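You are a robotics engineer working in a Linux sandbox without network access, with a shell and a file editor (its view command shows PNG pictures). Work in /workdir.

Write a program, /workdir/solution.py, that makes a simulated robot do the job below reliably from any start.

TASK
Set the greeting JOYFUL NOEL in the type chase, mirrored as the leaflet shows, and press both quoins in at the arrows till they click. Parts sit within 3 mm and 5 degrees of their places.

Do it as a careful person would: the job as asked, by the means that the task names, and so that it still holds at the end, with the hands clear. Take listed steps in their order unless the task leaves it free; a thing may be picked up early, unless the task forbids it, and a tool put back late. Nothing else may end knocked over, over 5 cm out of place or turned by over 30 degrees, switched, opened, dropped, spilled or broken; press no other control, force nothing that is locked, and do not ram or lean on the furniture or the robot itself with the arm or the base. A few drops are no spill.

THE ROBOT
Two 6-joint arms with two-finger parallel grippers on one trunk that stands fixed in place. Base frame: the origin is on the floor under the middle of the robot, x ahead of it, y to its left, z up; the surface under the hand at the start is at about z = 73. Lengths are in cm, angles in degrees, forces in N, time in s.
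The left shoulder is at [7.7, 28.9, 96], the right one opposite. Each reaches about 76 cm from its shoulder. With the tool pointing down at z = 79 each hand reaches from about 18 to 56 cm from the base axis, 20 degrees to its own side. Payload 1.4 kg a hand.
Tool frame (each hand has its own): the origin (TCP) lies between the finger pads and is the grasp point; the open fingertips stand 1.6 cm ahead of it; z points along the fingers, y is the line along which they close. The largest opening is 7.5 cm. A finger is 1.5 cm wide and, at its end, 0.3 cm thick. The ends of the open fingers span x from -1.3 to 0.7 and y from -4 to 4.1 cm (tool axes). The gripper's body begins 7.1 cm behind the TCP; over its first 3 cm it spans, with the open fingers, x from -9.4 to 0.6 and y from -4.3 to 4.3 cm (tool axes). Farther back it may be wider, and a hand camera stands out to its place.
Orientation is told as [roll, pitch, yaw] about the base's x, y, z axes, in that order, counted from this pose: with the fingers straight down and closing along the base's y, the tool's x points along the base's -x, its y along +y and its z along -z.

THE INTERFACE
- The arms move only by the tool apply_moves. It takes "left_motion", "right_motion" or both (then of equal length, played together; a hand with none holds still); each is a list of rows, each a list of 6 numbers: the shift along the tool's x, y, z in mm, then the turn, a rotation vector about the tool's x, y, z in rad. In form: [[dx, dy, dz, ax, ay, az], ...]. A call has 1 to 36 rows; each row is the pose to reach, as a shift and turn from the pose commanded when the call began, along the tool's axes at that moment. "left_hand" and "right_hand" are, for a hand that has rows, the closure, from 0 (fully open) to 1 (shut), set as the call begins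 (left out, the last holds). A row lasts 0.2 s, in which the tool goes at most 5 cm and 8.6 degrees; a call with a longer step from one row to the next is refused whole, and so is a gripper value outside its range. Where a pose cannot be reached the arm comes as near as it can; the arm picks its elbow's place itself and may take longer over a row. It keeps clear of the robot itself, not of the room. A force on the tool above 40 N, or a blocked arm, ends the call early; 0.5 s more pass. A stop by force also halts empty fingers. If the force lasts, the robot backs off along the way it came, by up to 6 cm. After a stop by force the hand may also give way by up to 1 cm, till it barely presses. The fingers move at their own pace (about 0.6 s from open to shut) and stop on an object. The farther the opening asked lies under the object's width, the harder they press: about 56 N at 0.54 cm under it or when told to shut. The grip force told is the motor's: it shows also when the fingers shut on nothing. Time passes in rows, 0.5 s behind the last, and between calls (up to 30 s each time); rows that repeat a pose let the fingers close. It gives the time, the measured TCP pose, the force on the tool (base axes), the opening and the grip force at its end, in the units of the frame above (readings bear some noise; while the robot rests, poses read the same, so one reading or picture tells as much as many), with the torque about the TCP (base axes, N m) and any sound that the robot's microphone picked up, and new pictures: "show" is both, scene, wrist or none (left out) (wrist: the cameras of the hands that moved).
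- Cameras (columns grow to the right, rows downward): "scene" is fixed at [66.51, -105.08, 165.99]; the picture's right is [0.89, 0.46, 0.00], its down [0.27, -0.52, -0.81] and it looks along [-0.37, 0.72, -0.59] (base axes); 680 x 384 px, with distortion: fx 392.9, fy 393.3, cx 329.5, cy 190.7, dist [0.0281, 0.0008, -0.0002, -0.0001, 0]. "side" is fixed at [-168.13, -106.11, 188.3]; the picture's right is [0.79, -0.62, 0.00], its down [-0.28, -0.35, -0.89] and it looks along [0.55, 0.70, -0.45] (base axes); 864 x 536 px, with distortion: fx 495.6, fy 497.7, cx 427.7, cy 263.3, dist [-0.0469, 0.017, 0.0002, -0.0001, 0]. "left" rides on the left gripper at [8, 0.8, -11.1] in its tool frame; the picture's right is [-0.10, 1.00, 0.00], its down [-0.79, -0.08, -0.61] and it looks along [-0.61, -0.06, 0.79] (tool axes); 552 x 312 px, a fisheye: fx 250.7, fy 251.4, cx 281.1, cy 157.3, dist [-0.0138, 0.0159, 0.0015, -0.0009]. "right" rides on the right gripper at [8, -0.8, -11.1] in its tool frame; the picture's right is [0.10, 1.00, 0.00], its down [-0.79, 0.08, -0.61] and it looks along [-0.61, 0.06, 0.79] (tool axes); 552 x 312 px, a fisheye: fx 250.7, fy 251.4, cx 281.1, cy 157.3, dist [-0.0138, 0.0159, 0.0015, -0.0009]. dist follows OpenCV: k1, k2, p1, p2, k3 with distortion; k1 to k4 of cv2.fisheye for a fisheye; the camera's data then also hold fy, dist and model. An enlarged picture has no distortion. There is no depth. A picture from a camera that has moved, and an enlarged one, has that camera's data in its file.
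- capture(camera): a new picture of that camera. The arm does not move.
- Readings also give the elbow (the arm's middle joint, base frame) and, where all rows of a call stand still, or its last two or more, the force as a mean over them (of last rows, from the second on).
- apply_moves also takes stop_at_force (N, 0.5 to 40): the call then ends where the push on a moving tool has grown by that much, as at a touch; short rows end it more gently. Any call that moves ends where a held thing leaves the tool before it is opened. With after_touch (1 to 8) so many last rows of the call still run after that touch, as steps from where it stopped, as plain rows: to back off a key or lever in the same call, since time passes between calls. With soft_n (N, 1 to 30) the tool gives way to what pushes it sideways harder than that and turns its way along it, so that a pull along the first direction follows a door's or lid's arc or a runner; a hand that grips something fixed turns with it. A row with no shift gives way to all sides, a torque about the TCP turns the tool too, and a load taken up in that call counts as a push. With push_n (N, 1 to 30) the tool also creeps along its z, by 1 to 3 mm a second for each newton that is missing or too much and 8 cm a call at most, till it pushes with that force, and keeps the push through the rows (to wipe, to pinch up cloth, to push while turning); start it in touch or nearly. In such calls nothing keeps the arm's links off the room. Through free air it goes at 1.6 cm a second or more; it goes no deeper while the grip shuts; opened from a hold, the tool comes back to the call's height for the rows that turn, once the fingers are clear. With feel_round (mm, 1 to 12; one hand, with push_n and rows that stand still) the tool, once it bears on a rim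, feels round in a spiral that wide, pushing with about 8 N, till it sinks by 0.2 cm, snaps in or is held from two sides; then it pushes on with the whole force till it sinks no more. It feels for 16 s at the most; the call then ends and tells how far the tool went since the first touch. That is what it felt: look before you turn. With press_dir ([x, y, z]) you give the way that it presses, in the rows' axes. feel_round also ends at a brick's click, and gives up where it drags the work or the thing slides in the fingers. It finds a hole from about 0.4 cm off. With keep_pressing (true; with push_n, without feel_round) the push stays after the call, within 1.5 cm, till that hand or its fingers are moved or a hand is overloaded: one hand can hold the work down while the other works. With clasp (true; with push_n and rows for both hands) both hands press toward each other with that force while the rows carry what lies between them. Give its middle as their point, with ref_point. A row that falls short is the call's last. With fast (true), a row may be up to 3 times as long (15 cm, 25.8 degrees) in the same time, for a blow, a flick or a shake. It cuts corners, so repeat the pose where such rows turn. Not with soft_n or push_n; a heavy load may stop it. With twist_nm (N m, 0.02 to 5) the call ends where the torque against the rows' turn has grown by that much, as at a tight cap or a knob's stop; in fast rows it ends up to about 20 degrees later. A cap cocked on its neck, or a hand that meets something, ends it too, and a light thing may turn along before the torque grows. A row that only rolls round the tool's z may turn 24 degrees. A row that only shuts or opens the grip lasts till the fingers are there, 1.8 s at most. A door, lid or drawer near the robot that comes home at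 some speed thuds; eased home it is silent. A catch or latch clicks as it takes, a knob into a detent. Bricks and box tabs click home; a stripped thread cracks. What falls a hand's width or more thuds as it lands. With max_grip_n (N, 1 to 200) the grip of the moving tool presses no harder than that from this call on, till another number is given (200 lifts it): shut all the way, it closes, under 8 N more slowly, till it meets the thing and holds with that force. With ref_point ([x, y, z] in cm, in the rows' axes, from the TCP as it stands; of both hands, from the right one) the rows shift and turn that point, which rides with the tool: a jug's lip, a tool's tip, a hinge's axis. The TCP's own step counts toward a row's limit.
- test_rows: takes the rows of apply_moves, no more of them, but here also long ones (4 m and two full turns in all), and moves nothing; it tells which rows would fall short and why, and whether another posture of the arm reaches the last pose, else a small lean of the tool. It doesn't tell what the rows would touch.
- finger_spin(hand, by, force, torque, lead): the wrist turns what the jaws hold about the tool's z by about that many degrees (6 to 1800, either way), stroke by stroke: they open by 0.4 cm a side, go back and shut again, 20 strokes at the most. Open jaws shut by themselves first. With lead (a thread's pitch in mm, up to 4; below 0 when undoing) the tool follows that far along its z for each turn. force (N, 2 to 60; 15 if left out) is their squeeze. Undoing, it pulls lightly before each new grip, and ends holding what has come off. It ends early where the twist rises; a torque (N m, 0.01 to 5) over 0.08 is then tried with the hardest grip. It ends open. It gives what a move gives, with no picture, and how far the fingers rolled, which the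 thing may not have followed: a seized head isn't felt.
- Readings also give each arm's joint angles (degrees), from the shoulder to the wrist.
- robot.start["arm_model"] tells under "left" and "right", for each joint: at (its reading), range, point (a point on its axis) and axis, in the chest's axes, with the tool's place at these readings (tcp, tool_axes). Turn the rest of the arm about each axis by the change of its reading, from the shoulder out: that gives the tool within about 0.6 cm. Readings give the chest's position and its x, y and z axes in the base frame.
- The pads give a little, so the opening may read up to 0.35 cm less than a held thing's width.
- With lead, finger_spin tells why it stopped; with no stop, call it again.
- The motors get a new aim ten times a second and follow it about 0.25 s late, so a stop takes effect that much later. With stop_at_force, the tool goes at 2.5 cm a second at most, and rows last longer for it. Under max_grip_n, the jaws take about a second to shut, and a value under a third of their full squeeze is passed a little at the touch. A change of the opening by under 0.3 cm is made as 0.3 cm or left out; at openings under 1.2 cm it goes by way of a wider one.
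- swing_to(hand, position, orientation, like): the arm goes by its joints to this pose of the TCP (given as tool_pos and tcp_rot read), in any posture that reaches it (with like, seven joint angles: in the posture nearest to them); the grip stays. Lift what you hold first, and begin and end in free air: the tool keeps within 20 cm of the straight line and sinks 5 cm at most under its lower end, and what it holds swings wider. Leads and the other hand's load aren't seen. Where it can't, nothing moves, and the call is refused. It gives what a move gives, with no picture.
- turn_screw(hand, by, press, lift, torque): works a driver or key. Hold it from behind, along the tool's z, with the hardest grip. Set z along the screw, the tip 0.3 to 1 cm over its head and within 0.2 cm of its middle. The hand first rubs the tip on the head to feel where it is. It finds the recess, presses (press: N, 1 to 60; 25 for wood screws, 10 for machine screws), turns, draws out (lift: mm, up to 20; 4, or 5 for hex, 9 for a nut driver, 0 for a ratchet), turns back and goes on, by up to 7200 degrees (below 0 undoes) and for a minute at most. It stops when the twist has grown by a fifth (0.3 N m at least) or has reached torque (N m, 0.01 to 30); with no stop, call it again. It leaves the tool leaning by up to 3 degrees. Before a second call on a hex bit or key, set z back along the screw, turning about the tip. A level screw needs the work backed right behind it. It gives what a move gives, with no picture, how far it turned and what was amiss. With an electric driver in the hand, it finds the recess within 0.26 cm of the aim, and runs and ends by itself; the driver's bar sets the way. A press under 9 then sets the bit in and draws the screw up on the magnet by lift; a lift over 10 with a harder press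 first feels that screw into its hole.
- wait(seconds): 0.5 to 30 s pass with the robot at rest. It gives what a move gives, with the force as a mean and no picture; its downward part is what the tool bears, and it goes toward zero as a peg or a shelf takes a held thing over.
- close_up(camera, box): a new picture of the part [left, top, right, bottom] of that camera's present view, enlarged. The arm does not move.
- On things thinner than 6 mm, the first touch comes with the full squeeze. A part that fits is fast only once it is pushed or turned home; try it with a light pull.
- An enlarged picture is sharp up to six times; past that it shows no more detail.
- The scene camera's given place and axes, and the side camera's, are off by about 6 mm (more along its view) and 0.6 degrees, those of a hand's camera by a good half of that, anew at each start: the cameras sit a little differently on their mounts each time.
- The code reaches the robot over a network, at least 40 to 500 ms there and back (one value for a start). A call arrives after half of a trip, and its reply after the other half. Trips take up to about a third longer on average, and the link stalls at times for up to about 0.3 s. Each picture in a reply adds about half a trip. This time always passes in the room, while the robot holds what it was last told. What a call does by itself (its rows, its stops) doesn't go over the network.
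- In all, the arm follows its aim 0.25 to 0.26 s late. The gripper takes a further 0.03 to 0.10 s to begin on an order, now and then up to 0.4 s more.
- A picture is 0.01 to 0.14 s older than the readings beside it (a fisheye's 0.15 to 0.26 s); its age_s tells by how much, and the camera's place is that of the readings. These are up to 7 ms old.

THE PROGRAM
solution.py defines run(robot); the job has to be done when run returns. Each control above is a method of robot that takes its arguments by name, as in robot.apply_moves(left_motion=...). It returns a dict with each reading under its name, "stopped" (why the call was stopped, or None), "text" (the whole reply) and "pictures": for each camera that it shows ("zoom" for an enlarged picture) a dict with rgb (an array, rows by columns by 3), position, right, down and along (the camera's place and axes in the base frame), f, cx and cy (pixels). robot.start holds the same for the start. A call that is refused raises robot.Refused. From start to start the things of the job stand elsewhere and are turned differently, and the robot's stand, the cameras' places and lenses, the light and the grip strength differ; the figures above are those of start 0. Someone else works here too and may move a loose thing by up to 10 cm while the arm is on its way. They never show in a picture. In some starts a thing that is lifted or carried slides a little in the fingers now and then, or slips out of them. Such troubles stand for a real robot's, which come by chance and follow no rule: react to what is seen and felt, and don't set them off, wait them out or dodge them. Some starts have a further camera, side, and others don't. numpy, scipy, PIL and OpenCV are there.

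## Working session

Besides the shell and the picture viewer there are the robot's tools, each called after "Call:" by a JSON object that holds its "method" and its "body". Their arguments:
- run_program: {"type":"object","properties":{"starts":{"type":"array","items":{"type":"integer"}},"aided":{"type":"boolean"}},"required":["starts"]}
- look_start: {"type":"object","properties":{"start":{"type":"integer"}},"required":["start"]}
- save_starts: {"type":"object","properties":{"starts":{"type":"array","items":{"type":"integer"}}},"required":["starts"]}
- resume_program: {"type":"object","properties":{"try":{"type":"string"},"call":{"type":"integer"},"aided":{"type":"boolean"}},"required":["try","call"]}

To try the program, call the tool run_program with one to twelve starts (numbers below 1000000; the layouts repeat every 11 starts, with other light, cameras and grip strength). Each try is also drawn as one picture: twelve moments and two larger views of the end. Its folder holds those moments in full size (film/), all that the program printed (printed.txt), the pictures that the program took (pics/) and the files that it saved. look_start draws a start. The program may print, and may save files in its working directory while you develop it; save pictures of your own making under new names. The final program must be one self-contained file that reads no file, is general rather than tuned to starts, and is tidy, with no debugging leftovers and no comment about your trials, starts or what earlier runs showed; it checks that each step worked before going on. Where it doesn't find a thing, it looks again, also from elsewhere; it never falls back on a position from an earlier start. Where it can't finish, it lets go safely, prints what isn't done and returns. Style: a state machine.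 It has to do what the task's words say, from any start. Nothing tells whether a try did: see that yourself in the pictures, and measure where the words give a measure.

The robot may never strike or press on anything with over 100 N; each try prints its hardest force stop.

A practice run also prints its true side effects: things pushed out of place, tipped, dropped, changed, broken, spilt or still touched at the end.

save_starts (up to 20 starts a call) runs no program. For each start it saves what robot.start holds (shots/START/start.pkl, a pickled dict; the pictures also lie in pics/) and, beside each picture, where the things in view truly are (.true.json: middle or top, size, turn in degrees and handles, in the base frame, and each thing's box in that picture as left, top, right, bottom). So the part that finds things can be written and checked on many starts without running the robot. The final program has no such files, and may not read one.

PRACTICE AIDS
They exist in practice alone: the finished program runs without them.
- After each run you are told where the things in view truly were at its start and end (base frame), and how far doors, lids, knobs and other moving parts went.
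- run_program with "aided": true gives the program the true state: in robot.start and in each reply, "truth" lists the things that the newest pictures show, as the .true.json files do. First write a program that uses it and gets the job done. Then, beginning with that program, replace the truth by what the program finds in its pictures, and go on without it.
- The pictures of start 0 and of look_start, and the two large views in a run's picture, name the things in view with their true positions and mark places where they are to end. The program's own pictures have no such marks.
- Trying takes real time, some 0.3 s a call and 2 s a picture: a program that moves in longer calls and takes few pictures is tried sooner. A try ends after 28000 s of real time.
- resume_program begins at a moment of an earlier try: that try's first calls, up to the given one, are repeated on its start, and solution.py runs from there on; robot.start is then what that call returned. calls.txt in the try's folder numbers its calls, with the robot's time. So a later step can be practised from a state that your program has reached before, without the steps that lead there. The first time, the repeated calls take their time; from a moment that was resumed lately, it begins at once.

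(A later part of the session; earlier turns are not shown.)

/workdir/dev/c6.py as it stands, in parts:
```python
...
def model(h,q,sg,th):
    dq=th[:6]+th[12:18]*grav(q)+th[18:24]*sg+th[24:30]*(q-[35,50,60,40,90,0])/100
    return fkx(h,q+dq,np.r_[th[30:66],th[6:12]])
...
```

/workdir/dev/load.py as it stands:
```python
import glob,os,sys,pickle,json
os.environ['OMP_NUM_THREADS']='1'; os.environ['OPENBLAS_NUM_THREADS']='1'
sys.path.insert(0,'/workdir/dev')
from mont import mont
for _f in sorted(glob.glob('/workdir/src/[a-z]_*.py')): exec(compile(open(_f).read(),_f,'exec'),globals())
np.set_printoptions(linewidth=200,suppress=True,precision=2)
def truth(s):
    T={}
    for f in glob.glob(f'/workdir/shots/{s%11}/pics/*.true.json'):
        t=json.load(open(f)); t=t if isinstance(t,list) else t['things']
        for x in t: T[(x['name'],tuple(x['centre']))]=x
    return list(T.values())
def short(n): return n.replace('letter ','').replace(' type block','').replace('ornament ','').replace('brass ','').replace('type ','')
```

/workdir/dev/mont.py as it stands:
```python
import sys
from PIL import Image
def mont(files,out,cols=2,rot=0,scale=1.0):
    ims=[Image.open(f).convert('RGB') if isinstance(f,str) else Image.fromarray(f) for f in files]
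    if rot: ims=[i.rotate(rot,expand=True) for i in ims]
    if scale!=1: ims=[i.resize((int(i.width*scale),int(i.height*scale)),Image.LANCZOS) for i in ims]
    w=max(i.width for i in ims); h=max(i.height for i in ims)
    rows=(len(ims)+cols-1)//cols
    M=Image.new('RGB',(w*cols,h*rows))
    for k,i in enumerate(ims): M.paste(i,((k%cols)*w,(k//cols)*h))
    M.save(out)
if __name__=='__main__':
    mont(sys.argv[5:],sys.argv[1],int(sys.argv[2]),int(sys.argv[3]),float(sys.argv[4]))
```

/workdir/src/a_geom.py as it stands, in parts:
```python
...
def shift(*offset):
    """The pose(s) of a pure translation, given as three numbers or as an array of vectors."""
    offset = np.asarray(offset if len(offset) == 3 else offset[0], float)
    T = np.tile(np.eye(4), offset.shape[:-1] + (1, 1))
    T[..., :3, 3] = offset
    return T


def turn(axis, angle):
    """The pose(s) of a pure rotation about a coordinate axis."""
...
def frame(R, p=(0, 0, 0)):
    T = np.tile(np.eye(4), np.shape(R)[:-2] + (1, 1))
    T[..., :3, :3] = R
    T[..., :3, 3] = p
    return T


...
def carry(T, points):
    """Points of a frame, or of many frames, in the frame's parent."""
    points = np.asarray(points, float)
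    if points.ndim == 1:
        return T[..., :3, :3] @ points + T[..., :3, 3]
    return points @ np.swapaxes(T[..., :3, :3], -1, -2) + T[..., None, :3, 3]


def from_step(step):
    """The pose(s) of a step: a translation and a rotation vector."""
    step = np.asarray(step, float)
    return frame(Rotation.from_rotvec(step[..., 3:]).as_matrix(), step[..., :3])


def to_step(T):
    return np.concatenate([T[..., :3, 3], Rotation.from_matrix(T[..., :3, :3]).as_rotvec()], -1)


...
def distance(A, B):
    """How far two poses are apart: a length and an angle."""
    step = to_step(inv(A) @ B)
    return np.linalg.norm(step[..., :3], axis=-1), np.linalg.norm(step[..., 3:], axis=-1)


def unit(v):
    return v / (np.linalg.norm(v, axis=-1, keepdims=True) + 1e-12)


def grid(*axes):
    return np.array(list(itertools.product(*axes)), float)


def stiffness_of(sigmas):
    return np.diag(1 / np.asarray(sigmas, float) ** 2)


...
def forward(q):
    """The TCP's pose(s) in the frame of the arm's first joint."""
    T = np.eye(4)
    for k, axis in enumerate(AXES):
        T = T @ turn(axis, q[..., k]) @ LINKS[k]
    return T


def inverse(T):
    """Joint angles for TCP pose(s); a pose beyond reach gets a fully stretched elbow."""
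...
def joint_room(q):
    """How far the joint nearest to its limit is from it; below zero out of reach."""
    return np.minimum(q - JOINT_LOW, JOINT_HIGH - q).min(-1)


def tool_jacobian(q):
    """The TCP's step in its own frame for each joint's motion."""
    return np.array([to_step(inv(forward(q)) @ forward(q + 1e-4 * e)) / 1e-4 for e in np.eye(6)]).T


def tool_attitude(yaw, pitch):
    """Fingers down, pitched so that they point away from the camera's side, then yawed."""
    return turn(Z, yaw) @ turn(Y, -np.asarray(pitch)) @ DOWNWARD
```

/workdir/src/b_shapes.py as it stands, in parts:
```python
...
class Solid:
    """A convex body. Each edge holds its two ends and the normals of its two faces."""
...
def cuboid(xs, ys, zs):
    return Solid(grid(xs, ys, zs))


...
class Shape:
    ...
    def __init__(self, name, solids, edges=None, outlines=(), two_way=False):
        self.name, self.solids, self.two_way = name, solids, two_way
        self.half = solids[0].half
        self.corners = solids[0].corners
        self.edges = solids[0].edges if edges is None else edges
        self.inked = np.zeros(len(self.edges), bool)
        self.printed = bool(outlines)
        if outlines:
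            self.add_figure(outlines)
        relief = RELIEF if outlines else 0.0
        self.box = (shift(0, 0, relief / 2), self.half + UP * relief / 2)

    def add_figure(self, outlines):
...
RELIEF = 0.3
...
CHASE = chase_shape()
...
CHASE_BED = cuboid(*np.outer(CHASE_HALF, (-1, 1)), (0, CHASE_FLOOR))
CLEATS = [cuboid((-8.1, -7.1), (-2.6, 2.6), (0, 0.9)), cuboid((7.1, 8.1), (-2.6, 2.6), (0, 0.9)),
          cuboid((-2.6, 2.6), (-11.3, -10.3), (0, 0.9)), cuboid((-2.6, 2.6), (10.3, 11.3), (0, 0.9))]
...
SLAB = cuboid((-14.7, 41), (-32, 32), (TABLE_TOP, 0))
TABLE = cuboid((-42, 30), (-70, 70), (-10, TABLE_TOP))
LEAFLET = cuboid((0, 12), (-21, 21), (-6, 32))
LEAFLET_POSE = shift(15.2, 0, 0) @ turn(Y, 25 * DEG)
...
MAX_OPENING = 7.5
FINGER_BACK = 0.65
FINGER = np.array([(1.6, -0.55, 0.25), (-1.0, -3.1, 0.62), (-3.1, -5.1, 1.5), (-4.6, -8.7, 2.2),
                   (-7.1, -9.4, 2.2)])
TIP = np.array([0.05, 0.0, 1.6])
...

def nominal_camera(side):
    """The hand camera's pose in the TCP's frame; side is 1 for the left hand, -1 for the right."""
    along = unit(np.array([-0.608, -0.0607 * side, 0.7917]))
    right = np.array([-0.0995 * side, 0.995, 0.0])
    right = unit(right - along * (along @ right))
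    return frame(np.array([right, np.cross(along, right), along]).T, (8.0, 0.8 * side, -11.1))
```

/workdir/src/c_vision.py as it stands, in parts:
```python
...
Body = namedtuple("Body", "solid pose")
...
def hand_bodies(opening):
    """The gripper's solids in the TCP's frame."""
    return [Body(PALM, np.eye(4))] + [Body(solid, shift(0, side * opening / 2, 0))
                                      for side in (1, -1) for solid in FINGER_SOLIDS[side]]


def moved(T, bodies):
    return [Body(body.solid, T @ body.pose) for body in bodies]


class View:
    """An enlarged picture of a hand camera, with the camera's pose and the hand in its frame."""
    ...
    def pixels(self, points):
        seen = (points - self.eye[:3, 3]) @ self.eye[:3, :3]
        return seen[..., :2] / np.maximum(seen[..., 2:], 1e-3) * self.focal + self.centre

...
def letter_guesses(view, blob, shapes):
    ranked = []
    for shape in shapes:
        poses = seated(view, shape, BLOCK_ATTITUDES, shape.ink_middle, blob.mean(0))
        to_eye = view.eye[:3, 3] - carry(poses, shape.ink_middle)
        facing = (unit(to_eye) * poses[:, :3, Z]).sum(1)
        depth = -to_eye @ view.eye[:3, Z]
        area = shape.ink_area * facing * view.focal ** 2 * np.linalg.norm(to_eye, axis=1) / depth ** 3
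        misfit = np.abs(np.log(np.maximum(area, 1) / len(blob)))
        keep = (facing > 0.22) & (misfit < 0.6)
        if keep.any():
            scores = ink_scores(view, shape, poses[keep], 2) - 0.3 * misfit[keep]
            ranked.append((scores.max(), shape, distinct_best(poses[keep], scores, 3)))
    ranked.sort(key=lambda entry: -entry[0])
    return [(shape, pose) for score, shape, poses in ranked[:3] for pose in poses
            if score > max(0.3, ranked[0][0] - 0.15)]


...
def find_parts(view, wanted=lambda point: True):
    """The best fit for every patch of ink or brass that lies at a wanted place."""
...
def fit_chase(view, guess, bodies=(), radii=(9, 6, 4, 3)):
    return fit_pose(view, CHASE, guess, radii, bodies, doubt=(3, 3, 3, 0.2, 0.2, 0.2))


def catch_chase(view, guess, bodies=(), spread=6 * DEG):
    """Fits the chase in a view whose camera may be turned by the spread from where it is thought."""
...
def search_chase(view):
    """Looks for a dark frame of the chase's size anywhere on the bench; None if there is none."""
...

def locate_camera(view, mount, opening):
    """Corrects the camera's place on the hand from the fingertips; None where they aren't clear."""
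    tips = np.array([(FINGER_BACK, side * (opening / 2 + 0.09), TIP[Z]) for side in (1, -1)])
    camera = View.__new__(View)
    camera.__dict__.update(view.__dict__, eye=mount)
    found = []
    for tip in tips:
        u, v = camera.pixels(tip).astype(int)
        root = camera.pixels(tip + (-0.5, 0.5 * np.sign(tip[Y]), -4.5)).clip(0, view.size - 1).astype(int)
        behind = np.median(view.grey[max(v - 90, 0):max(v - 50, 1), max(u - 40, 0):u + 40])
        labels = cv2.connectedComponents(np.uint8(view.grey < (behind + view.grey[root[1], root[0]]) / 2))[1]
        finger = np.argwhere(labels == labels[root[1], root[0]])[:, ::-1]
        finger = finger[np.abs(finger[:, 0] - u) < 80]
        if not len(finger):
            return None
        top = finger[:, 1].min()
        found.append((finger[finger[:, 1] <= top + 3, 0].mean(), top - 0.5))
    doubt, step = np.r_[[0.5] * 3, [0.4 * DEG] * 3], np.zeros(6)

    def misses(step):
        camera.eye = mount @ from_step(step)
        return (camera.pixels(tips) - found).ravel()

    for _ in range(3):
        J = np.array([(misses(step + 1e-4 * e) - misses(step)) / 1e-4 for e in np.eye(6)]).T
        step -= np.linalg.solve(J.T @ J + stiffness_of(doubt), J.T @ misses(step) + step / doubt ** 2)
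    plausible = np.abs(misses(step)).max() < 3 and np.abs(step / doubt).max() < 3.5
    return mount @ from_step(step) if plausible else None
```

```bash
cd /workdir; cat dev/kin.py | head -60; python - <<'E'
import pickle,numpy as np
s=pickle.load(open('/workdir/shots/2/start.pkl','rb')); print(s['arm_model']['left'])
L=pickle.load(open('/workdir/runs/010_start0/log.pkl','rb')); print(type(L),len(L)); print(L[-3])
E
cat dev/e4.py
```

```text
import numpy as np
from scipy.spatial.transform import Rotation as Rot
R0=np.diag([-1.,1.,-1.])
def rpy(r): return Rot.from_euler('xyz',r,degrees=True).as_matrix()@R0
SIDE={'left':1,'right':-1}
L1=26.4; L2=np.hypot(24.5,6.0); OFF=np.arctan2(6.0,24.5); L3=7.38; L4=16.65; E=4.4
def rz(a): c,s=np.cos(a),np.sin(a); return np.array([[c,-s,0],[s,c,0],[0,0,1]])
def ry(a): c,s=np.cos(a),np.sin(a); return np.array([[c,0,s],[0,1,0],[-s,0,c]])
def rx(a): c,s=np.cos(a),np.sin(a); return np.array([[1,0,0],[0,c,-s],[0,s,c]])
def fk(h,q):
    """q: six angles, degrees, as read"""
    s=SIDE[h]; q=np.radians(q)
    R=rz(-s*q[0]); p=np.array([6,30*s,96.])+R@[2,0,0]
    R=R@ry(q[1]); p=p+R@[0,0,L1]
    R=R@ry(q[2]); p=p+R@[-6,0,24.5]
    R=R@ry(q[3]); p=p+R@[0,0,L3]
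    R=R@rx(-s*(q[4]-np.pi/2))
    R=R@rz(-s*q[5]); p=p+R@[E,0,L4]
    return p,R
def ik(h,p,R):
    s=SIDE[h]; p=np.asarray(p,float)
    W=p-L4*R[...,2]-E*R[...,0]-np.array([6,30*s,96.])
    az=np.arctan2(W[...,1],W[...,0]); c,sn=np.cos(az),np.sin(az)
    z=R[...,2]
    zr=z[...,0]*c+z[...,1]*sn; zn=-z[...,0]*sn+z[...,1]*c
    a5=-np.arcsin(np.clip(zn,-1,1)); ph=np.arctan2(zr,z[...,2])%(2*np.pi)
    r=np.hypot(W[...,0],W[...,1])-2-L3*np.sin(ph); hh=W[...,2]-L3*np.cos(ph)
    d=np.hypot(r,hh); ce=(d*d-L1*L1-L2*L2)/(2*L1*L2); e=np.arccos(np.clip(ce,-1,1))
    q2=np.arctan2(r,hh)-np.arctan2(L2*np.sin(e),L1+L2*np.cos(e)); q3=e+OFF; q4=ph-q2-q3
    x5=np.stack([np.cos(ph)*c,np.cos(ph)*sn,-np.sin(ph)],-1)
    a6=np.arctan2(-(x5*R[...,1]).sum(-1),(x5*R[...,0]).sum(-1))
    return np.degrees(np.stack([-s*az,q2,q3,q4,np.pi/2-s*a5,-s*a6],-1)),d
if __name__=='__main__':
    import pickle
    for st in (0,1,4):
        d=pickle.load(open(f'/workdir/shots/{st}/start.pkl','rb'))
        for h in SIDE:
            q=np.delete(d['arm_model'][h]['at'],2); p,R=fk(h,q)
            print(h,(p-d[h+'_tool_pos']).round(2),np.degrees(Rot.from_matrix(R.T@np.array(d['arm_model'][h]['tool_axes']).T).as_rotvec()).round(2),(ik(h,p,R)[0]-q).round(3))
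    p,R=fk('left',[48.9,34.6,72.7,39.8,121.9,39.4]); print(p,Rot.from_matrix(R@R0).as_euler('xyz',degrees=True))
    p,R=fk('left',[43.6,62.3,21.4,72.1,111.2,39.1]); print(p,Rot.from_matrix(R@R0).as_euler('xyz',degrees=True))
{'at': [-33.09, 24.67, 0.0, 79.87, 74.96, 90.63, -32.95], 'range': [[-148.0, 173.0], [-88.0, 118.0], [0.0, 0.0], [2.0, 175.0], [-88.0, 88.0], [2.0, 178.0], [-118.0, 118.0]], 'point': [[6.0, 30.0, -4.09], [7.68, 31.09, 0.0], [7.68, 31.09, 0.0], [16.91, 37.11, 23.99], [38.04, 50.88, 23.65], [41.4, 53.07, 16.28], [38.1, 50.96, 12.72]], 'axis': [[0.0, 0.0, -1.0], [-0.5459, 0.8378, 0.0], [0.0, 0.0, 0.0], [-0.5459, 0.8378, 0.0], [-0.5459, 0.8378, 0.0], [0.8378, 0.5459, 0.0088], [-0.0014, -0.0141, 0.9999]], 'slides': [False, False, False, False, False, False, False], 'tcp': [33.72, 51.14, -0.39], 'tool_axes': [[-1.0, -0.0024, -0.0014], [-0.0025, 0.9999, 0.0141], [0.0014, 0.0141, -0.9999]]}
<class 'list'> 114
{'tag': 'press', 'cmd': (array([ 45. , -45. ,  70.6]), array([[-9.39692621e-01,  2.86532170e-17,  3.42020143e-01],
       [-3.42280976e-17,  1.00000000e+00, -1.02645234e-17],
       [-3.42020143e-01,  2.13521958e-17, -9.39692621e-01]])), 'o': {'stopped': None, 'text': "time: 124.1\nleft_tool_pos: [31.75, 10.05, 95.7]\nleft_tcp_rot: [-0.3, 0.0, -0.2]\nleft_force: [-0.8, 0.6, 0.3]\nleft_torque: [-0.02, 0.0, 0.01]\nleft_grip_width: 7.49\nleft_grip_force: 0.0\nleft_joint angles: [33.4, 19.7, 0.0, 86.6, 73.5, 89.7, 33.2]\nleft_elbow: [15.1, 24.0, 120.91]\nright_tool_pos: [45.07, -45.08, 74.53]\nright_tcp_rot: [-0.1, -19.8, -0.2]\nright_force: [-9.7, 3.1, 24.2]\nright_torque: [-0.01, 0.15, 0.01]\nright_grip_width: 0.0\nright_grip_force: 41.0\nright_joint angles: [-21.8, 41.6, 0.0, 104.6, 15.2, 83.0, -20.5]\nright_elbow: [24.09, -37.29, 115.69]\nright joints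 allow a turn about the tool's z of: [140.0, -100.0]\nchest position: [-0.03, 0.02, 96.0]\nchest axes: [[1.0, 0.0, 0.0005], [0.0, 1.0, -0.0004], [-0.0005, 0.0004, 1.0]]", 'time': 124.1, 'left_tool_pos': [31.75, 10.05, 95.7], 'left_tcp_rot': [-0.3, 0.0, -0.2], 'left_force': [-0.8, 0.6, 0.3], 'left_torque': [-0.02, 0.0, 0.01], 'left_grip_width': 7.49, 'left_grip_force': 0.0, 'left_joint angles': [33.4, 19.7, 0.0, 86.6, 73.5, 89.7, 33.2], 'left_elbow': [15.1, 24.0, 120.91], 'right_tool_pos': [45.07, -45.08, 74.53], 'right_tcp_rot': [-0.1, -19.8, -0.2], 'right_force': [-9.7, 3.1, 24.2], 'right_torque': [-0.01, 0.15, 0.01], 'right_grip_width': 0.0, 'right_grip_force': 41.0, 'right_joint angles': [-21.8, 41.6, 0.0, 104.6, 15.2, 83.0, -20.5], 'right_elbow': [24.09, -37.29, 115.69], "right joints allow a turn about the tool's z of": [140.0, -100.0], 'chest position': [-0.03, 0.02, 96.0], 'chest axes': [[1.0, 0.0, 0.0005], [0.0, 1.0, -0.0004], [-0.0005, 0.0004, 1.0]]}}
def run(robot):
    log=[]; h='right'; a=Arm(robot,h); rng=np.random.default_rng(0)
    def rec(tag): log.append(dict(tag=tag,cmd=(a.p.copy(),a.R.copy()),o={k:v for k,v in a.o.items() if k not in('pictures','truth')}))
    P=np.array([56,-8,81.]); R=tool(0,30)
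    a.joint(P+[-3,0,4],R,right_hand=1); a.line(P,R); rec('arr')
    for k in range(3): a.line(P,R,n=1); rec('still')
    for ax in range(3):
        for s in list(range(1,9))+list(range(7,-9,-1)):
            a.line(P+np.eye(3)[ax]*s*.1,R,n=1); rec(f'step{ax}')
        a.line(P,R,n=1); rec('back')
    for k in range(8):
        Pk=P+rng.uniform(-1.5,1.5,3); a.line(Pk,R,n=2); rec('plain')
        q=ik(h,Pk,R)[0]
        a.send([fk(h,q+np.array([.5,.6,.6,1,1,1])*s) for s in (1,1,-.8,-.8,.6,.6,-.45,-.45,.3,.3,-.15,-.15,0)]); rec('dither')
    P=np.array([45,-45,77.]); R=tool(0,20); a.line(a.p+[-3,0,4],a.R); a.joint(P+[0,0,6],R); a.line(P,R); rec('over')
    for k in range(1,18):
        a.line(P-[0,0,.4*k],R,n=1); rec('press')
        if a.o['right_force'][2]>32 or a.o['stopped']: break
    a.line(P+[0,0,2],R); rec('up')
    pickle.dump(log,open('log.pkl','wb'))
```

```bash
cd /workdir; python - <<'E'
p='/workdir/src/b_shapes.py'; s=open(p).read()
s=s.replace("""        relief = RELIEF if outlines else 0.0
        self.box = (shift(0, 0, relief / 2), self.half + UP * relief / 2)
""","""        self.hull = Solid(grid(*np.c_[-self.half, self.half + UP * RELIEF * self.printed]))
""")
a=s.index("\n\ndef nominal_camera"); s=s[:a]+'''HAND_BULK = [((x, y, z), 0.7) for x, z in ((9.1, -10.3), (10.4, -12.1), (7.2, -11.7)) for y in (-2.2, 0, 2.2)]
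HAND_BULK += [((x, y, z), 0.7) for x in (-9.4, -6, -3, 0.7) for y in (-4.5, -2, 0, 2, 4.5) for z in (-7.1, -10)]
HAND_BULK += [((4, 0, -13), 2.5), ((-4.4, 0, -16.6), 5.0), ((-4.4, 0, -22), 5.0)]
'''
open(p,'w').write(s)
p='/workdir/src/c_vision.py'; s=open(p).read()
a=s.index("def locate_camera")
s=s[:a]+'''def fingertip(view, tip, root):
    """The pixel at which the dark finger that runs from root to about tip ends."""
    (u, v), root = tip.astype(int), tuple(root.clip(0, view.size - 1).astype(int)[::-1])
    behind = np.quantile(view.grey[max(v - 90, 0):max(v - 55, 1), max(u - 50, 0):u + 50], 0.1)
    labels = cv2.connectedComponents(np.uint8(view.grey < (behind + view.grey[root]) / 2))[1]
    finger = np.argwhere(labels == labels[root])[:, ::-1]
    top = finger[np.abs(finger[:, 0] - u) < 80, 1].min(initial=v + 90)
    end = finger[(np.abs(finger[:, 0] - u) < 80) & (finger[:, 1] <= top + 3), 0]
    return (end.mean() if len(end) else 0.0), top - 0.5


def locate_camera(view, opening):
    """The camera's true pose on the hand, from a view whose eye is in the TCP's frame; None
    where the fingertips don't show clearly."""
    tips = np.array([(FINGER_BACK, side * (opening / 2 + 0.09), TIP[Z]) for side in (1, -1)])
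    roots = tips + [(0, 0.3, -3.5), (0, -0.3, -3.5)] - (0.6, 0, 0)
    found = [fingertip(view, *pixels) for pixels in zip(view.pixels(tips), view.pixels(roots))]
    doubt, step = np.r_[[0.5] * 3, [0.4 * DEG] * 3], np.zeros(6)

    def misses(step):
        return (view.pixels(carry(view.eye @ inv(view.eye @ from_step(step)), tips)) - found).ravel()

    for _ in range(3):
        J = np.array([(misses(step + 1e-4 * e) - misses(step)) / 1e-4 for e in np.eye(6)]).T
        step -= np.linalg.solve(J.T @ J + stiffness_of(doubt), J.T @ misses(step) + step / doubt ** 2)
    plausible = np.abs(misses(step)).max() < 2 and np.abs(step / doubt).max() < 3.5
    return view.eye @ from_step(step) if plausible else None
'''
s=s.replace("""    return [(shape, pose) for score, shape, poses in ranked[:3] for pose in poses
            if score > max(0.3, ranked[0][0] - 0.15)]
""","""    return [(shape, pose @ turn(Z, spin))
            for score, shape, poses in ranked[:3] if score > max(0.3, ranked[0][0] - 0.15)
            for pose in poses for spin in np.arange(0, 360, 72 if shape.name == "star" else 360) * DEG]
""")
open(p,'w').write(s)
E
cat > src/d_arm.py <<'E'

# ---------------------------------------------------------------------------------------- arms

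WIDE_BOX = [141, 0, 421, 240]
FISHEYE_SIZE = np.array([552, 312])
Sight = namedtuple("Sight", "q tcp information")


class ArmModel:
    """Where an arm truly is for its read joint angles, learnt from its camera's views of the
    chase: the place of its base, small errors in each link, its sag and its encoders' gains."""

    LINK_DOUBT = np.array([[0.2] * 3 + [4 * DEG if k == axis else 0.5 * DEG for k in (X, Y, Z)]
                           for axis in AXES])
    DOUBT = np.r_[30, 30, 1.5, 0.5 * DEG, 0.5 * DEG, 20 * DEG, LINK_DOUBT.ravel(), [2 * DEG] * 4, [0.01] * 6]

    def __init__(self, base):
        self.base, self.errors, self.sights = base, np.zeros(len(self.DOUBT)), []

    def pose(self, q, errors=None):
        errors = self.errors if errors is None else errors
        links = from_step(errors[..., :42].reshape(-1, 6)).reshape(errors.shape[:-1] + (7, 4, 4))
        slopes = np.cumsum(q[..., 1:4], -1) - (0, FOREARM_BEND, 0)
        loads = np.cumsum((np.sin(slopes) * (0.8, 0.47, 0.08))[..., ::-1], -1)[..., ::-1]
        q = q + errors[..., 46:] * (q - (JOINT_LOW + JOINT_HIGH) / 2)
        q[..., 1:4] += errors[..., 42:45] * loads
        q[..., 4] += errors[..., 45] * 0.06 * np.sin(q[..., 4])
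        T = self.base @ links[..., 0, :, :]
        for k, axis in enumerate(AXES):
            T = T @ turn(axis, q[..., k]) @ (links[..., k + 1, :, :] @ LINKS[k])
        return T

    def root(self):
        return self.base @ from_step(self.errors[:6])

    def joints(self, T, rounds=4):
        """The read joint angles at which the TCP truly has the pose(s)."""
        nominal = inv(self.root()) @ T
        for _ in range(rounds):
            q = inverse(nominal)
            nominal = forward(q) @ inv(self.pose(q)) @ T
        return inverse(nominal)

    def learn(self, q, tcp, information):
        """Takes in a TCP pose that was measured against the chase."""
        spread = 30 * np.linalg.inv(information + 1e-3 * np.eye(6)) + np.diag([0.02] * 3 + [1e-3] * 3) ** 2
        self.sights.append(Sight(q, tcp, np.linalg.inv(spread)))
        qs, tcps, weights = map(np.array, zip(*self.sights))
        nudges = np.r_[np.zeros((1, len(self.DOUBT))), 1e-5 * np.eye(len(self.DOUBT))]
        for tolerance in (1e6, 1e3, 100, 30, 30):
            seen = self.pose(qs[:, None], self.errors + nudges) @ inv(tcps)[:, None]
            steps = to_step(seen.reshape(-1, 4, 4)).reshape(len(qs), -1, 6)
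            misses, J = steps[:, 0], (steps[:, 1:] - steps[:, :1]) / 1e-5
            misfit = np.einsum("ni,nij,nj->n", misses, weights, misses)
            trust = 1 / (1 + misfit / tolerance) ** 2 if len(qs) > 3 else np.ones(len(qs))
            pulls = J @ weights * trust[:, None, None]
            self.errors = self.errors - np.linalg.solve(
                np.einsum("nai,nbi->ab", pulls, J) + stiffness_of(self.DOUBT),
                np.einsum("nai,ni->a", pulls, misses) + self.errors / self.DOUBT ** 2)


class Interrupted(Exception):
    """The robot ended a motion early."""


def camera_pose(picture):
    axes = np.array([picture[key] for key in ("right", "down", "along")]).T
    return frame(Rotation.from_matrix(axes).as_matrix(), picture["position"])


class Arm:
    """One arm with its gripper and camera. Its joints trail their aim by friction, so q is what
    they read and aim is what they were told."""

    def __init__(self, robot, name, work):
        self.robot, self.name, self.side = robot, name, 1 if name == "left" else -1
        self.shoulder = shift(robot.start["chest position"]) @ shift(6, 30 * self.side, 0)
        self.model = ArmModel(inv(work) @ self.shoulder)
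        self.read(robot.start)
        self.aim = self.q
        self.lens = robot.start["pictures"][name]
        self.read_mount = inv(self.shoulder @ forward(self.q)) @ camera_pose(self.lens)
        self.mount = self.read_mount

    @property
    def tcp(self):
        return self.model.pose(self.q)

    def read(self, reply):
        turned = Rotation.from_euler("xyz", reply[self.name + "_tcp_rot"], degrees=True)
        tcp = frame(turned.as_matrix(), reply[self.name + "_tool_pos"]) @ DOWNWARD
        self.q, self.opening = inverse(inv(self.shoulder) @ tcp), reply[self.name + "_grip_width"]
        self.reply = reply

    def anchor(self, rise=0.0):
        """Gives the arm an absolute aim at, or just above, where it is."""
        aim = inverse(shift(0, 0, rise) @ forward(self.q))
        tcp = self.shoulder @ forward(aim) @ inv(DOWNWARD)
        angles = Rotation.from_matrix(tcp[:3, :3]).as_euler("xyz", degrees=True)
        try:
            self.read(self.robot.swing_to(hand=self.name, position=tcp[:3, 3].tolist(),
                                          orientation=angles.tolist()))
            self.aim = aim
        except self.robot.Refused:
            self.aim = self.q

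    def send(self, aims, opening=None, **options):
        """Plays the joint aims as rows, one each 0.2 s."""
        if opening is not None:
            options[self.name + "_hand"] = float(np.clip(1 - opening / MAX_OPENING, 0, 1))
        for first in range(0, len(aims), 36):
            part = np.array(aims[first:first + 36])
            rows = to_step(inv(forward(self.aim)) @ forward(part)) * (10, 10, 10, 1, 1, 1)
            self.read(self.robot.apply_moves(**{self.name + "_motion": rows.tolist()}, **options))
            self.aim = part[-1]
            if self.reply["stopped"] or "out of reach" in self.reply["text"]:
                reason = self.reply["stopped"] or "out of reach"
                self.anchor()
                raise Interrupted(reason)

    def aims_along(self, waypoints, pace):
        """Aims that take the joints through the waypoints, leading each by its friction."""
        aims, q, aim = [], self.q, self.aim
        for goal in waypoints:
            lead = np.where(np.abs(goal - q) > 0.04 * DEG, np.sign(goal - q) * JOINT_FRICTION,
                            np.clip(aim - q, -JOINT_FRICTION, JOINT_FRICTION))
            line = forward(np.linspace(aim, goal + lead, 9))
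            length, angle = distance(line[:-1], line[1:])
            count = int(8 * max(length.max() / pace, angle.max() / (7.5 * DEG))) + 1
            aims += list(np.linspace(aim, goal + lead, count + 1)[1:])
            q, aim = goal, goal + lead
        return aims

    def move(self, waypoints, pace=4.0, opening=None, pause=1):
        aims = self.aims_along(waypoints, pace)
        self.send(aims + aims[-1:] * pause, opening)

    def line(self, *poses):
        """Waypoints on straight lines from the TCP through the poses."""
        start, points = self.tcp, []
        for goal in poses:
            step = to_step(inv(start) @ goal)
            count = int(np.linalg.norm(step[:3]) / 1.5) + 1
            points += [start @ from_step(step * k / count) for k in range(1, count + 1)]
            start = goal
        qs = self.model.joints(np.array(points))
        if joint_room(qs).min() < -3 * DEG:
            raise Interrupted("out of reach")
        return list(qs)

    def settle(self, goal, tolerance):
        """Moves on towards the pose till the fingertips are that near it."""
        for _ in range(4):
            length, angle = distance(self.tcp, goal)
            if length < tolerance and angle < tolerance / 10:
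                return True
            self.move(self.line(goal), pace=1.5)
        return distance(self.tcp, goal)[0] < 2 * tolerance

    def grip(self, opening):
        self.send([self.aim] * (2 + int(abs(opening - self.opening) / 2)), opening)

    def pushing(self, q, force):
        """The aim at which the TCP, held at q, pushes with that force (work frame, N)."""
        wrench = np.r_[np.asarray(force, float) @ self.model.pose(q)[:3, :3] / 100, 0, 0, 0]
        torque = wrench @ tool_jacobian(q)
        return q + torque / JOINT_SPRING + JOINT_FRICTION * np.clip(torque / JOINT_SPRING / JOINT_FRICTION, -1, 1)

    def box_around(self, point, half):
        """The part of the camera's view, that many pixels to each side of a point in the TCP's frame."""
        seen = carry(inv(self.mount), point)
        angle = np.arctan2(np.hypot(*seen[:2]), seen[Z])
        middle = unit(seen[:2]) * angle * self.lens["f"] + (self.lens["cx"], self.lens["cy"])
        middle = np.clip(middle, half, FISHEYE_SIZE - half)
        return [int(v) for v in np.r_[middle - half, middle + half]]

    def picture(self, box):
        """An enlarged picture that was taken with the arm at rest."""
        for _ in range(3):
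            picture, before = self.robot.close_up(camera=self.name, box=box)["pictures"]["zoom"], self.q
            self.q = inverse(inv(self.shoulder) @ camera_pose(picture) @ inv(self.read_mount))
            if distance(forward(before), forward(self.q))[0] < 0.08:
                break
        return picture

    def look(self, box=WIDE_BOX):
        picture = self.picture(box)
        return View(picture, self.tcp @ self.mount, moved(inv(self.mount), hand_bodies(self.opening)))

    def learn(self, view, chase):
        """Improves the arm's model by a fit of the chase in the newest view, and the view by it."""
        self.model.learn(self.q, inv(chase.pose) @ view.eye @ inv(self.mount), chase.information)
        view.eye = self.tcp @ self.mount
E
cat > src/e_plan.py <<'E'

# ----------------------------------------------------------------------------------- the bench

FIXTURES = [Body(solid, np.eye(4)) for solid in [TABLE, SLAB, CHASE_BED] + CHASE.solids + CLEATS]
FIXTURES.append(Body(LEAFLET, LEAFLET_POSE))
ROBOT_BASE = cuboid((-25, 7), (-75, 75), (-12, -3))


class Part:
    def __init__(self, shape, pose, certainty):
        self.shape, self.pose, self.certainty, self.slot = shape, pose, certainty, None


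class Bench:
    """The parts that have been seen and are not in a hand."""

    def __init__(self):
        self.parts = []

    def bodies(self, without=None):
        return [Body(part.shape.hull, part.pose) for part in self.parts if part is not without]

    def obstacles(self, arm, without=None):
        return FIXTURES + [Body(ROBOT_BASE, arm.model.root())] + self.bodies(without)

    def note(self, view, fit):
        """Enters a fit unless a surer one has shown a part in its place."""
        size = view.focal / np.linalg.norm(fit.pose[:3, 3] - view.eye[:3, 3])
        part = Part(fit.shape, fit.pose, fit.score * fit.in_view * min(size / 20, 1.5) ** 0.5)
        rivals = [other for other in self.parts if any(
            gaps(a.pose[None, :3, 3], [Body(b.shape.hull, b.pose)])[0] < 0.4
            for a, b in ((part, other), (other, part)))]
        if all(other.slot is None and other.certainty < part.certainty for other in rivals):
            self.parts = [other for other in self.parts if other not in rivals] + [part]


def gaps(points, bodies):
    """The distance from each point to the nearest body's box, below zero inside it."""
    least = np.full(points.shape[:-1], 20.0)
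    if not least.size:
        return least
    flat = points.reshape(-1, 3)
    low, high = flat.min(0) - 6, flat.max(0) + 6
    for solid, pose in bodies:
        corners = carry(pose, solid.corners)
        if (corners.max(0) > low).all() and (corners.min(0) < high).all():
            beyond = np.abs((flat - carry(pose, solid.middle)) @ pose[:3, :3]) - solid.half
            gap = np.linalg.norm(np.maximum(beyond, 0), axis=1) + np.minimum(beyond.max(1), 0)
            least = np.minimum(least, gap.reshape(least.shape))
    return least


def hand_points(opening):
    """Points on the hand, in the TCP's frame, and the room that each needs round it."""
    points = list(HAND_BULK)
    for z in (1.6, 1.0, 0.3, -0.5, -1.5, -3.1, -4.6):
        front, thick = (np.interp(-z, -FINGER[:, 0], FINGER[:, k]) for k in (1, 2))
        room = 0.1 + 0.05 * (TIP[Z] - z)
        for x in np.linspace(FINGER_BACK, front, 3 if z > 0 else 5):
            points += [((x, side * (opening / 2 + y), z), room) for side in (1, -1) for y in (0, thick)]
    return tuple(map(np.array, zip(*points)))


def shape_points(shape):
    return grid(*[np.linspace(-h, h, 2 + int(h)) for h in shape.half])


def clearance(tcps, opening, bodies, load=None):
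    """The room left round the hand, and round the points that it carries, at each TCP pose."""
    points, room = hand_points(opening)
    if load is not None:
        points, room = np.r_[points, load], np.r_[room, np.zeros(len(load))]
    return (gaps(carry(tcps, points), bodies) - room).min(-1)


def raised(arm, q, height):
    """The joint angles with the hand that much higher, and nearer where its reach needs that."""
    tcp = forward(q)
    inward = -unit(tcp[:3, 3] * (1, 1, 0))
    qs = inverse(shift(UP * height + np.arange(0, 13, 2)[:, None] * inward) @ tcp)
    return np.clip(qs[np.argmax(joint_room(qs) > 0)], JOINT_LOW, JOINT_HIGH)


def route(arm, goal, bodies, opening, load=None):
    """Waypoints from where the arm is to the goal's joint angles that keep clear of the bodies."""
    def room(waypoints):
        qs = np.concatenate([np.linspace(a, b, 2 + int(np.abs(b - a).max() / (2.5 * DEG)))
                             for a, b in zip([arm.q] + waypoints, waypoints)])
        return clearance(arm.model.pose(qs), opening, bodies, load).min()

    need = min(1.2, clearance(arm.model.pose(np.array([arm.q, goal])), opening, bodies, load).min() - 0.1)
    routes = [[goal]]
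    for height in (2, 5, 9, 14):
        ends = [raised(arm, q, height) for q in (arm.q, goal)]
        middle = (ends[0] + ends[1]) / 2
        routes += [[raised(arm, (arm.q + goal) / 2, height), goal], ends + [goal],
                   [ends[0], raised(arm, middle, height), ends[1], goal]]
    return next((r for r in routes if room(r) > need), None) or max(routes, key=room)


def viewpoints(arm, target, bodies):
    """Joint angles from which the camera faces the target, each with its line of sight."""
    yaw, pitch, reach = grid(np.arange(0, 360, 15) * DEG, np.arange(-35, 56, 10) * DEG,
                             (18, 21, 24, 28, 32)).T
    attitude, ray = tool_attitude(yaw, pitch), np.array([-np.sin(15 * DEG), 0, np.cos(15 * DEG)])
    sights = carry(attitude, ray) * reach[:, None]
    tcps = shift(target - sights - carry(attitude, arm.mount[:3, 3])) @ attitude
    qs = arm.model.joints(tcps)
    good = (joint_room(qs) > 0) & (unit(sights)[:, Z] < -0.4)
    good[good] = clearance(tcps[good], MAX_OPENING, bodies) > 1.5
    good &= carry(tcps, TIP)[:, Z] > 5
    return qs[good], sights[good]


def viewpoint(arm, target, bodies, bearing=None, slant=25 * DEG, reach=27):
    """The viewpoint nearest to a view of that bearing, slant and reach; None if there is none."""
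    qs, sights = viewpoints(arm, target, bodies)
    if not len(qs):
        return None
    if bearing is None:
        off = np.arccos(-unit(sights)[:, Z]) - slant
    else:
        wanted = carry(turn(Z, bearing) @ turn(Y, -slant), -UP)
        off = np.arccos(np.clip(unit(sights) @ wanted, -1, 1))
    cost = (off / (15 * DEG)) ** 2 + ((np.linalg.norm(sights, axis=1) - reach) / 5) ** 2
    return qs[(cost + 0.4 * np.abs(qs - arm.q).max(1)).argmin()]
E
cat > src/f_job.py <<'E'

# ------------------------------------------------------------------------------------- the job

FIRST_GUESS = shift(55, 0, 74)
PARKED = np.array([55, 15, 85, 65, 0, 0]) * DEG


class Job:
    def __init__(self, robot):
        self.robot, self.bench = robot, Bench()
        self.arms = [Arm(robot, name, FIRST_GUESS) for name in ("left", "right")]
        self.active = None

    def travel(self, arm, goal, opening=None, load=None):
        if self.active is not arm and self.active is not None:
            self.park(self.active)
        self.active = arm
        width = max(arm.opening, opening or 0)
        arm.move(route(arm, goal, self.bench.obstacles(arm), width, load), opening=opening, pause=2)

    def park(self, arm):
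        self.travel(arm, PARKED * (arm.side, 1, 1, 1, 1, 1))
        self.active = None

    def find_fingers(self, arm):
        for swing in (25, 0, 45, -20):
            self.travel(arm, np.array([swing * arm.side, 12, 122, 62, 0, 0]) * DEG, MAX_OPENING)
            view = View(arm.picture(arm.box_around(TIP, 88)), arm.read_mount, [])
            mount = locate_camera(view, arm.opening)
            if mount is not None:
                arm.mount = mount
                return True
        return False

    def find_chase(self, arm):
        for x, y in ((0, 0), (0, 12), (0, -12), (-12, 0), (-12, 20), (-12, -20), (8, 20), (8, -20)):
            goal = viewpoint(arm, np.array([x, y, 0]), self.bench.obstacles(arm), reach=34)
            if goal is not None:
                self.travel(arm, goal)
                view = arm.look()
                chase = search_chase(view)
                if chase:
                    arm.learn(view, chase)
                    return True
        return False

    def observe(self, arm, goal):
        """Goes to a viewpoint, and takes in the chase and the parts that show from there."""
        self.travel(arm, goal, MAX_OPENING)
        view, bodies = arm.look(), self.bench.bodies()
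        fits = [fit_chase(view, np.eye(4), bodies)]
        if fits[0].score < 0.7 and fits[0].in_view > 0.4:
            fits.append(catch_chase(view, np.eye(4), bodies, 4 * DEG))
        chase = max(fits, key=lambda fit: fit.score)
        if chase.score > 0.55 and chase.in_view > 0.35:
            arm.learn(view, chase)
        return view

    def calibrate(self, arm):
        views = []
        for _ in range(9):
            qs, sights = viewpoints(arm, np.zeros(3), self.bench.obstacles(arm))
            qs = qs[(np.linalg.norm(sights, axis=1) > 20) & (unit(sights)[:, Z] < -0.6)]
            known = np.array([sight.q for sight in arm.model.sights] + [q for q, _ in views])
            novelty = np.linalg.norm((qs[:, None] - known) * (1, 1, 1, 1, 1, 0.5), axis=2).min(1)
            view = self.observe(arm, qs[np.abs(novelty - 0.5 * len(arm.model.sights)).argmin()])
            views.append((arm.q, view))
            if len(arm.model.sights) >= 6:
                break
        for q, view in views:
            view.eye = arm.model.pose(q) @ arm.mount
            self.take_stock(view)
        return len(arm.model.sights) >= 4

    def take_stock(self, view):
        for fit in find_parts(view):
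            self.bench.note(view, fit)

    def survey(self, arm):
        for x, y, bearing in ((-13, 6, 0), (-12, 26, 10), (-8, 33, -80), (6, 28, -20), (10, 14, -30), (-12, 18, -70)):
            goal = viewpoint(arm, np.array([x, y * arm.side, 0]), self.bench.obstacles(arm),
                             bearing * arm.side * DEG, 32 * DEG)
            if goal is not None:
                self.take_stock(self.observe(arm, goal))


def run(robot):
    job = Job(robot)
    for arm in job.arms:
        arm.anchor(1.0)
        job.park(arm)
    for arm in job.arms:
        if job.find_fingers(arm) and job.find_chase(arm) and job.calibrate(arm):
            job.survey(arm)
    job.park(job.active)
    report(job)
E
cat > src/hooks.py <<'E'


# ---- development hooks
import pickle, time
np.set_printoptions(linewidth=200, suppress=True, precision=2)
LOG = []
def _wrap(cls, name, after):
    f = getattr(cls, name)
    def g(self, *a, **k):
        r = f(self, *a, **k); after(self, r, *a, **k); return r
    setattr(cls, name, g)
def _pic(arm, pic, box):
    LOG.append(dict(kind='pic', arm=arm.name, q=arm.q.copy(), pic=pic, opening=arm.opening, eye=arm.tcp @ arm.mount, mount=arm.mount, t=arm.reply['time']))
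_wrap(Arm, 'picture', _pic)
def _send(arm, r, aims, opening=None, **k):
    LOG.append(dict(kind='move', arm=arm.name, q=arm.q.copy(), aims=np.array(aims), t=arm.reply['time']))
_wrap(Arm, 'send', _send)
def _anchor(arm, r, *a): print('anchor', arm.name, (arm.aim - arm.q) / DEG, arm.reply['text'][:0])
_wrap(Arm, 'anchor', _anchor)
_learn = Arm.learn
def learn(arm, view, chase):
    before = to_step(chase.pose); eye = inv(chase.pose) @ view.eye; _learn(arm, view, chase)
    print('learn', arm.name, len(arm.model.sights), 'score %.2f view %.2f' % (chase.score, chase.in_view), before * [10, 10, 10, 57, 57, 57], '->', to_step(view.eye @ inv(eye)) * [10, 10, 10, 57, 57, 57])
Arm.learn = learn
def _fingers(job, r, arm): print('mount', arm.name, r, to_step(inv(arm.read_mount) @ arm.mount) * [10, 10, 10, 57, 57, 57])
_wrap(Job, 'find_fingers', _fingers)
def describe(shape, pose):
    return '%s(%.1f,%.1f,%.2f|%.0f t%.0f)' % (shape.name, *pose[:3, 3], np.arctan2(-pose[0, 1], pose[1, 1]) / DEG, np.arccos(np.clip(pose[2, 2], -1, 1)) / DEG)
def report(job):
    for p in job.bench.parts: print(describe(p.shape, p.pose), round(p.certainty, 2))
    pickle.dump(dict(log=LOG, arms={a.name: dict(base=a.model.base, errors=a.model.errors, mount=a.mount, read_mount=a.read_mount, sights=[tuple(s) for s in a.model.sights]) for a in job.arms},
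                     parts=[(p.shape.name, p.pose, p.certainty) for p in job.bench.parts]), open('log.pkl', 'wb'))
E
cat > src/build.py <<'E'
import glob,sys
files=sorted(glob.glob('/workdir/src/[a-z]_*.py'))+(['/workdir/src/hooks.py'] if 'dev' in sys.argv else [])+[a for a in sys.argv[1:] if a.endswith('.py')]
src=''.join(open(f).read() for f in files); compile(src,'solution.py','exec'); open('/workdir/solution.py','w').write(src); print(len(src.splitlines()),'lines')
E
cat >> dev/load.py <<'E'
def nominal_camera(side):
    along = unit(np.array([-0.608, -0.0607 * side, 0.7917])); right = np.array([-0.0995 * side, 0.995, 0.0]); right = unit(right - along * (along @ right))
    return frame(np.array([right, np.cross(along, right), along]).T, (8.0, 0.8 * side, -11.1))
E
python src/build.py dev; python - <<'E'
exec(open('/workdir/dev/load.py').read())
L=pickle.load(open('/workdir/runs/008_start5/log.pkl','rb'))
for e in L[12:16]:
    m=nominal_camera(-1); v=View(e['pic'],m,[]); r=locate_camera(v,e['mv']['right_grip_width'])
    print(None if r is None else (to_step(inv(m)@r)*[10,10,10,57,57,57], r[:3,3]))
for q in (PARKED,np.array([25, 12, 122, 62, 0, 0]) * DEG,np.array([0, 12, 122, 62, 0, 0]) * DEG): print(shift(6,30,96)@forward(q))
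class R: start=pickle.load(open('/workdir/shots/2/start.pkl','rb'))
j=Job(R); a=j.arms[0]; print(a.q/DEG,a.read_mount-nominal_camera(1))
import time; t=time.time(); g=viewpoint(a,np.zeros(3),j.bench.obstacles(a),reach=34); print(g/DEG,a.model.pose(g),time.time()-t); print(np.array(route(a,g,j.bench.obstacles(a),7.5))/DEG,time.time()-t)
E
```

```text
1155 lines
(array([-2.66, -1.39, -4.91,  0.04, -0.02, -0.2 ]), array([  8.38,  -1.11, -11.4 ]))
(array([-2.62, -1.5 , -3.93,  0.04, -0.03, -0.11]), array([  8.33,  -1.1 , -11.32]))
None
None
[[-0.55 -0.82  0.15 26.63]
 [-0.79  0.57  0.21 59.47]
 [-0.26  0.   -0.97 98.8 ]
 [ 0.    0.    0.    1.  ]]
[[-0.87 -0.42 -0.25 22.7 ]
 [-0.41  0.91 -0.12 37.79]
 [ 0.28  0.   -0.96 87.23]
 [ 0.    0.    0.    1.  ]]
[[-0.96  0.   -0.28 24.43]
 [ 0.    1.    0.   30.  ]
 [ 0.28  0.   -0.96 87.23]
 [ 0.    0.    0.    1.  ]]
[33.13 24.7  79.74 75.04 -0.62 33.03] [[ 0.    0.   -0.    0.09]
 [ 0.    0.    0.   -0.08]
 [-0.   -0.   -0.    0.09]
 [ 0.    0.    0.    0.  ]]
[-56.52  57.79  48.63  71.15 -34.93  94.25] [[  0.71   0.5    0.5  -10.11]
 [  0.41  -0.87   0.29  -5.01]
 [  0.57  -0.    -0.82  16.42]
 [  0.     0.     0.     1.  ]] 0.03381514549255371
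[[-56.52  57.79  48.63  71.15 -34.93  94.25]] 0.03779315948486328
```

```bash
cd /workdir; wc -l src/*.py
```

```text
  153 src/a_geom.py
  194 src/b_shapes.py
    3 src/build.py
  361 src/c_vision.py
  193 src/d_arm.py
  126 src/e_plan.py
   96 src/f_job.py
   32 src/hooks.py
 1158 total
```

Call:
{"method": "run_program", "body": {"starts": [2]}}

```text
start 2: the program ran to its end; ended at 141 s after 74 calls; force stops 0; side effects: none; picture: runs/011_start2/film.png
truly, at the start (base frame, cm): letter j type block middle [39.2, 12.8, 75.0], turned 122.0 degrees; letter o type block middle [47.7, -27.2, 75.1], turned -140.0 degrees; letter y type block middle [41.5, 6.2, 75.1], turned 162.0 degrees; letter f type block middle [55.4, -32.9, 75.1], turned 160.0 degrees; letter u type block middle [49.2, -15.7, 75.1], turned 124.0 degrees; letter l type block middle [65.6, 22.9, 75.1], turned 167.0 degrees; star type block middle [38.6, -13.8, 74.8], turned -119.0 degrees; letter n type block middle [39.8, 27.4, 75.1], turned 48.0 degrees; letter o type block middle [66.5, -26.1, 75.1], turned -100.0 degrees; letter e type block middle [52.4, 11.7, 75.1], turned 115.0 degrees; letter l type block middle [36.9, -1.5, 74.3], turned 179.0 degrees; star type block middle [46.7, 21.3, 75.1], turned -96.0 degrees; ornament rule middle [65.3, 9.8, 75.1], turned -90.0 degrees; brass quoin middle [64.1, -16.5, 74.7], turned -90.0 degrees; brass quoin middle [64.1, -31.9, 74.7], turned 118.0 degrees
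truly, at the end (base frame, cm): letter j type block middle [39.2, 12.8, 75.0], turned 122.0 degrees; letter o type block middle [47.7, -27.2, 75.1], turned -140.0 degrees; letter y type block middle [41.5, 6.2, 75.1], turned 162.0 degrees; letter f type block middle [55.4, -32.9, 75.1], turned 160.0 degrees; letter u type block middle [49.2, -15.7, 75.1], turned 124.0 degrees; letter l type block middle [65.6, 22.9, 75.1], turned 167.0 degrees; star type block middle [38.6, -13.8, 74.8], turned -119.0 degrees; letter n type block middle [39.8, 27.4, 75.1], turned 48.0 degrees; letter o type block middle [66.5, -26.1, 75.1], turned -100.0 degrees; letter e type block middle [52.4, 11.7, 75.1], turned 115.0 degrees; letter l type block middle [36.9, -1.5, 74.3], turned 179.0 degrees; star type block middle [46.7, 21.3, 75.1], turned -96.0 degrees; ornament rule middle [65.3, 9.8, 75.1], turned -90.0 degrees; brass quoin middle [64.1, -16.5, 74.7], turned -90.0 degrees; brass quoin middle [64.1, -31.9, 74.7], turned 118.0 degrees
1 -0.22  0.25 -0.25]
learn left 7 score 0.74 view 0.84 [ 0.56  1.97 -0.74 -0.12  0.12 -0.03] -> [ 0.41  0.58 -0.49 -0.2   0.1  -0.15]
learn left 8 score 0.80 view 0.95 [-2.32  2.72 -4.57  1.15  0.03  0.18] -> [-0.12  1.72 -0.19  0.53  0.04  0.44]
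learn left 9 score 0.70 view 0.64 [-0.16 -0.86 -1.01  0.36 -0.13 -0.13] -> [ 0.25 -0.42 -0.84  0.27 -0.19 -0.1 ]
learn left 10 score 0.84 view 0.67 [-2.07 -2.62  0.41 -0.27 -0.33 -0.  ] -> [-0.88 -1.91 -0.23 -0.23 -0.3   0.04]
mount right True [-0.61 -0.51  6.66 -0.01 -0.03  0.14]
learn right 1 score 0.64 view 0.99 [ -0.62 -20.25  -2.82  -0.84   1.46   1.62] -> [-0.04  0.01  0.09  0.03  0.07  0.01]
learn right 2 score 0.65 view 0.88 [ 0.   -0.79 -2.93 -0.08  0.23 -0.13] -> [-0.   -0.19 -0.03  0.28  0.12  0.05]
learn right 3 score 0.65 view 0.87 [ 3.7  -1.38  1.55  0.59 -2.02  0.01] -> [ 0.16  0.12 -0.32  0.16 -0.32  0.03]
learn right 4 score 0.72 view 0.98 [-1.57 -2.81  1.45 -0.24  0.7   0.08] -> [-0.63  0.13  0.48  0.15  0.28  0.08]
learn right 5 score 0.73 view 0.98 [ 1.24  0.1   0.03  0.09 -0.04 -0.26] -> [ 0.28  0.01 -0.21 -0.   -0.04 -0.1 ]
learn right 6 score 0.78 view 0.98 [-0.18  0.   -1.07 -0.27 -0.2  -0.14] -> [ 0.19  0.13 -0.38 -0.1  -0.17 -0.11]
learn right 7 score 0.72 view 0.84 [-1.52  0.38 -0.89  0.02  0.1   0.21] -> [-0.42  0.    0.15  0.   -0.    0.2 ]
learn right 8 score 0.71 view 0.36 [-4.69 -2.31  0.43 -0.14  0.65  0.71] -> [-3.56 -1.31  2.02  0.06  0.57  0.65]
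learn right 9 score 0.82 view 0.97 [-0.19 -0.19 -2.02 -0.55  0.13 -0.04] -> [ 0.17  0.07 -0.49 -0.3   0.14 -0.12]
learn right 10 score 0.70 view 0.64 [-0.88  1.03  0.27 -0.11  0.33  0.22] -> [-0.24  0.2  -0.05 -0.08  0.26  0.16]
learn right 11 score 0.83 view 0.65 [ 0.03  0.26  0.57 -0.01 -0.21 -0.11] -> [-0.02  0.14  0.34 -0.03 -0.16 -0.11]
U(-5.7,-13.6,1.18|124 t0) 0.74
L(-17.6,1.1,0.49|176 t91) 0.34
J(-15.5,14.7,0.43|124 t21) 0.76
star(-10.8,7.7,0.64|-171 t107) 0.16
N(-15.0,28.6,0.29|52 t6) 0.63
L(-1.6,11.8,1.00|114 t69) 0.32
L(10.9,24.7,1.12|167 t0) 0.79
star(13.2,10.7,1.25|54 t113) 0.35
star(-8.0,23.0,0.84|-95 t2) 0.8
star(13.1,6.6,0.92|-117 t110) 0.1
star(-16.9,19.1,1.27|174 t117) 0.14
E(-2.3,13.7,1.00|115 t0) 0.87
rule(10.3,11.7,1.20|-0 t2) 0.45
Y(-13.2,8.2,1.09|162 t1) 0.82
star(-15.9,-12.0,0.49|-122 t23) 0.83
Y(14.0,27.3,1.17|159 t95) 0.25
F(0.9,-30.5,0.80|160 t1) 0.7
quoin(9.8,-29.6,0.66|-66 t83) 0.62
quoin(9.6,-14.1,0.46|92 t89) 0.58
star(-3.6,-11.6,1.51|50 t88) 0.23
O(11.7,-24.0,1.14|81 t1) 0.77
O(-7.1,-25.3,1.27|40 t3) 0.73
```

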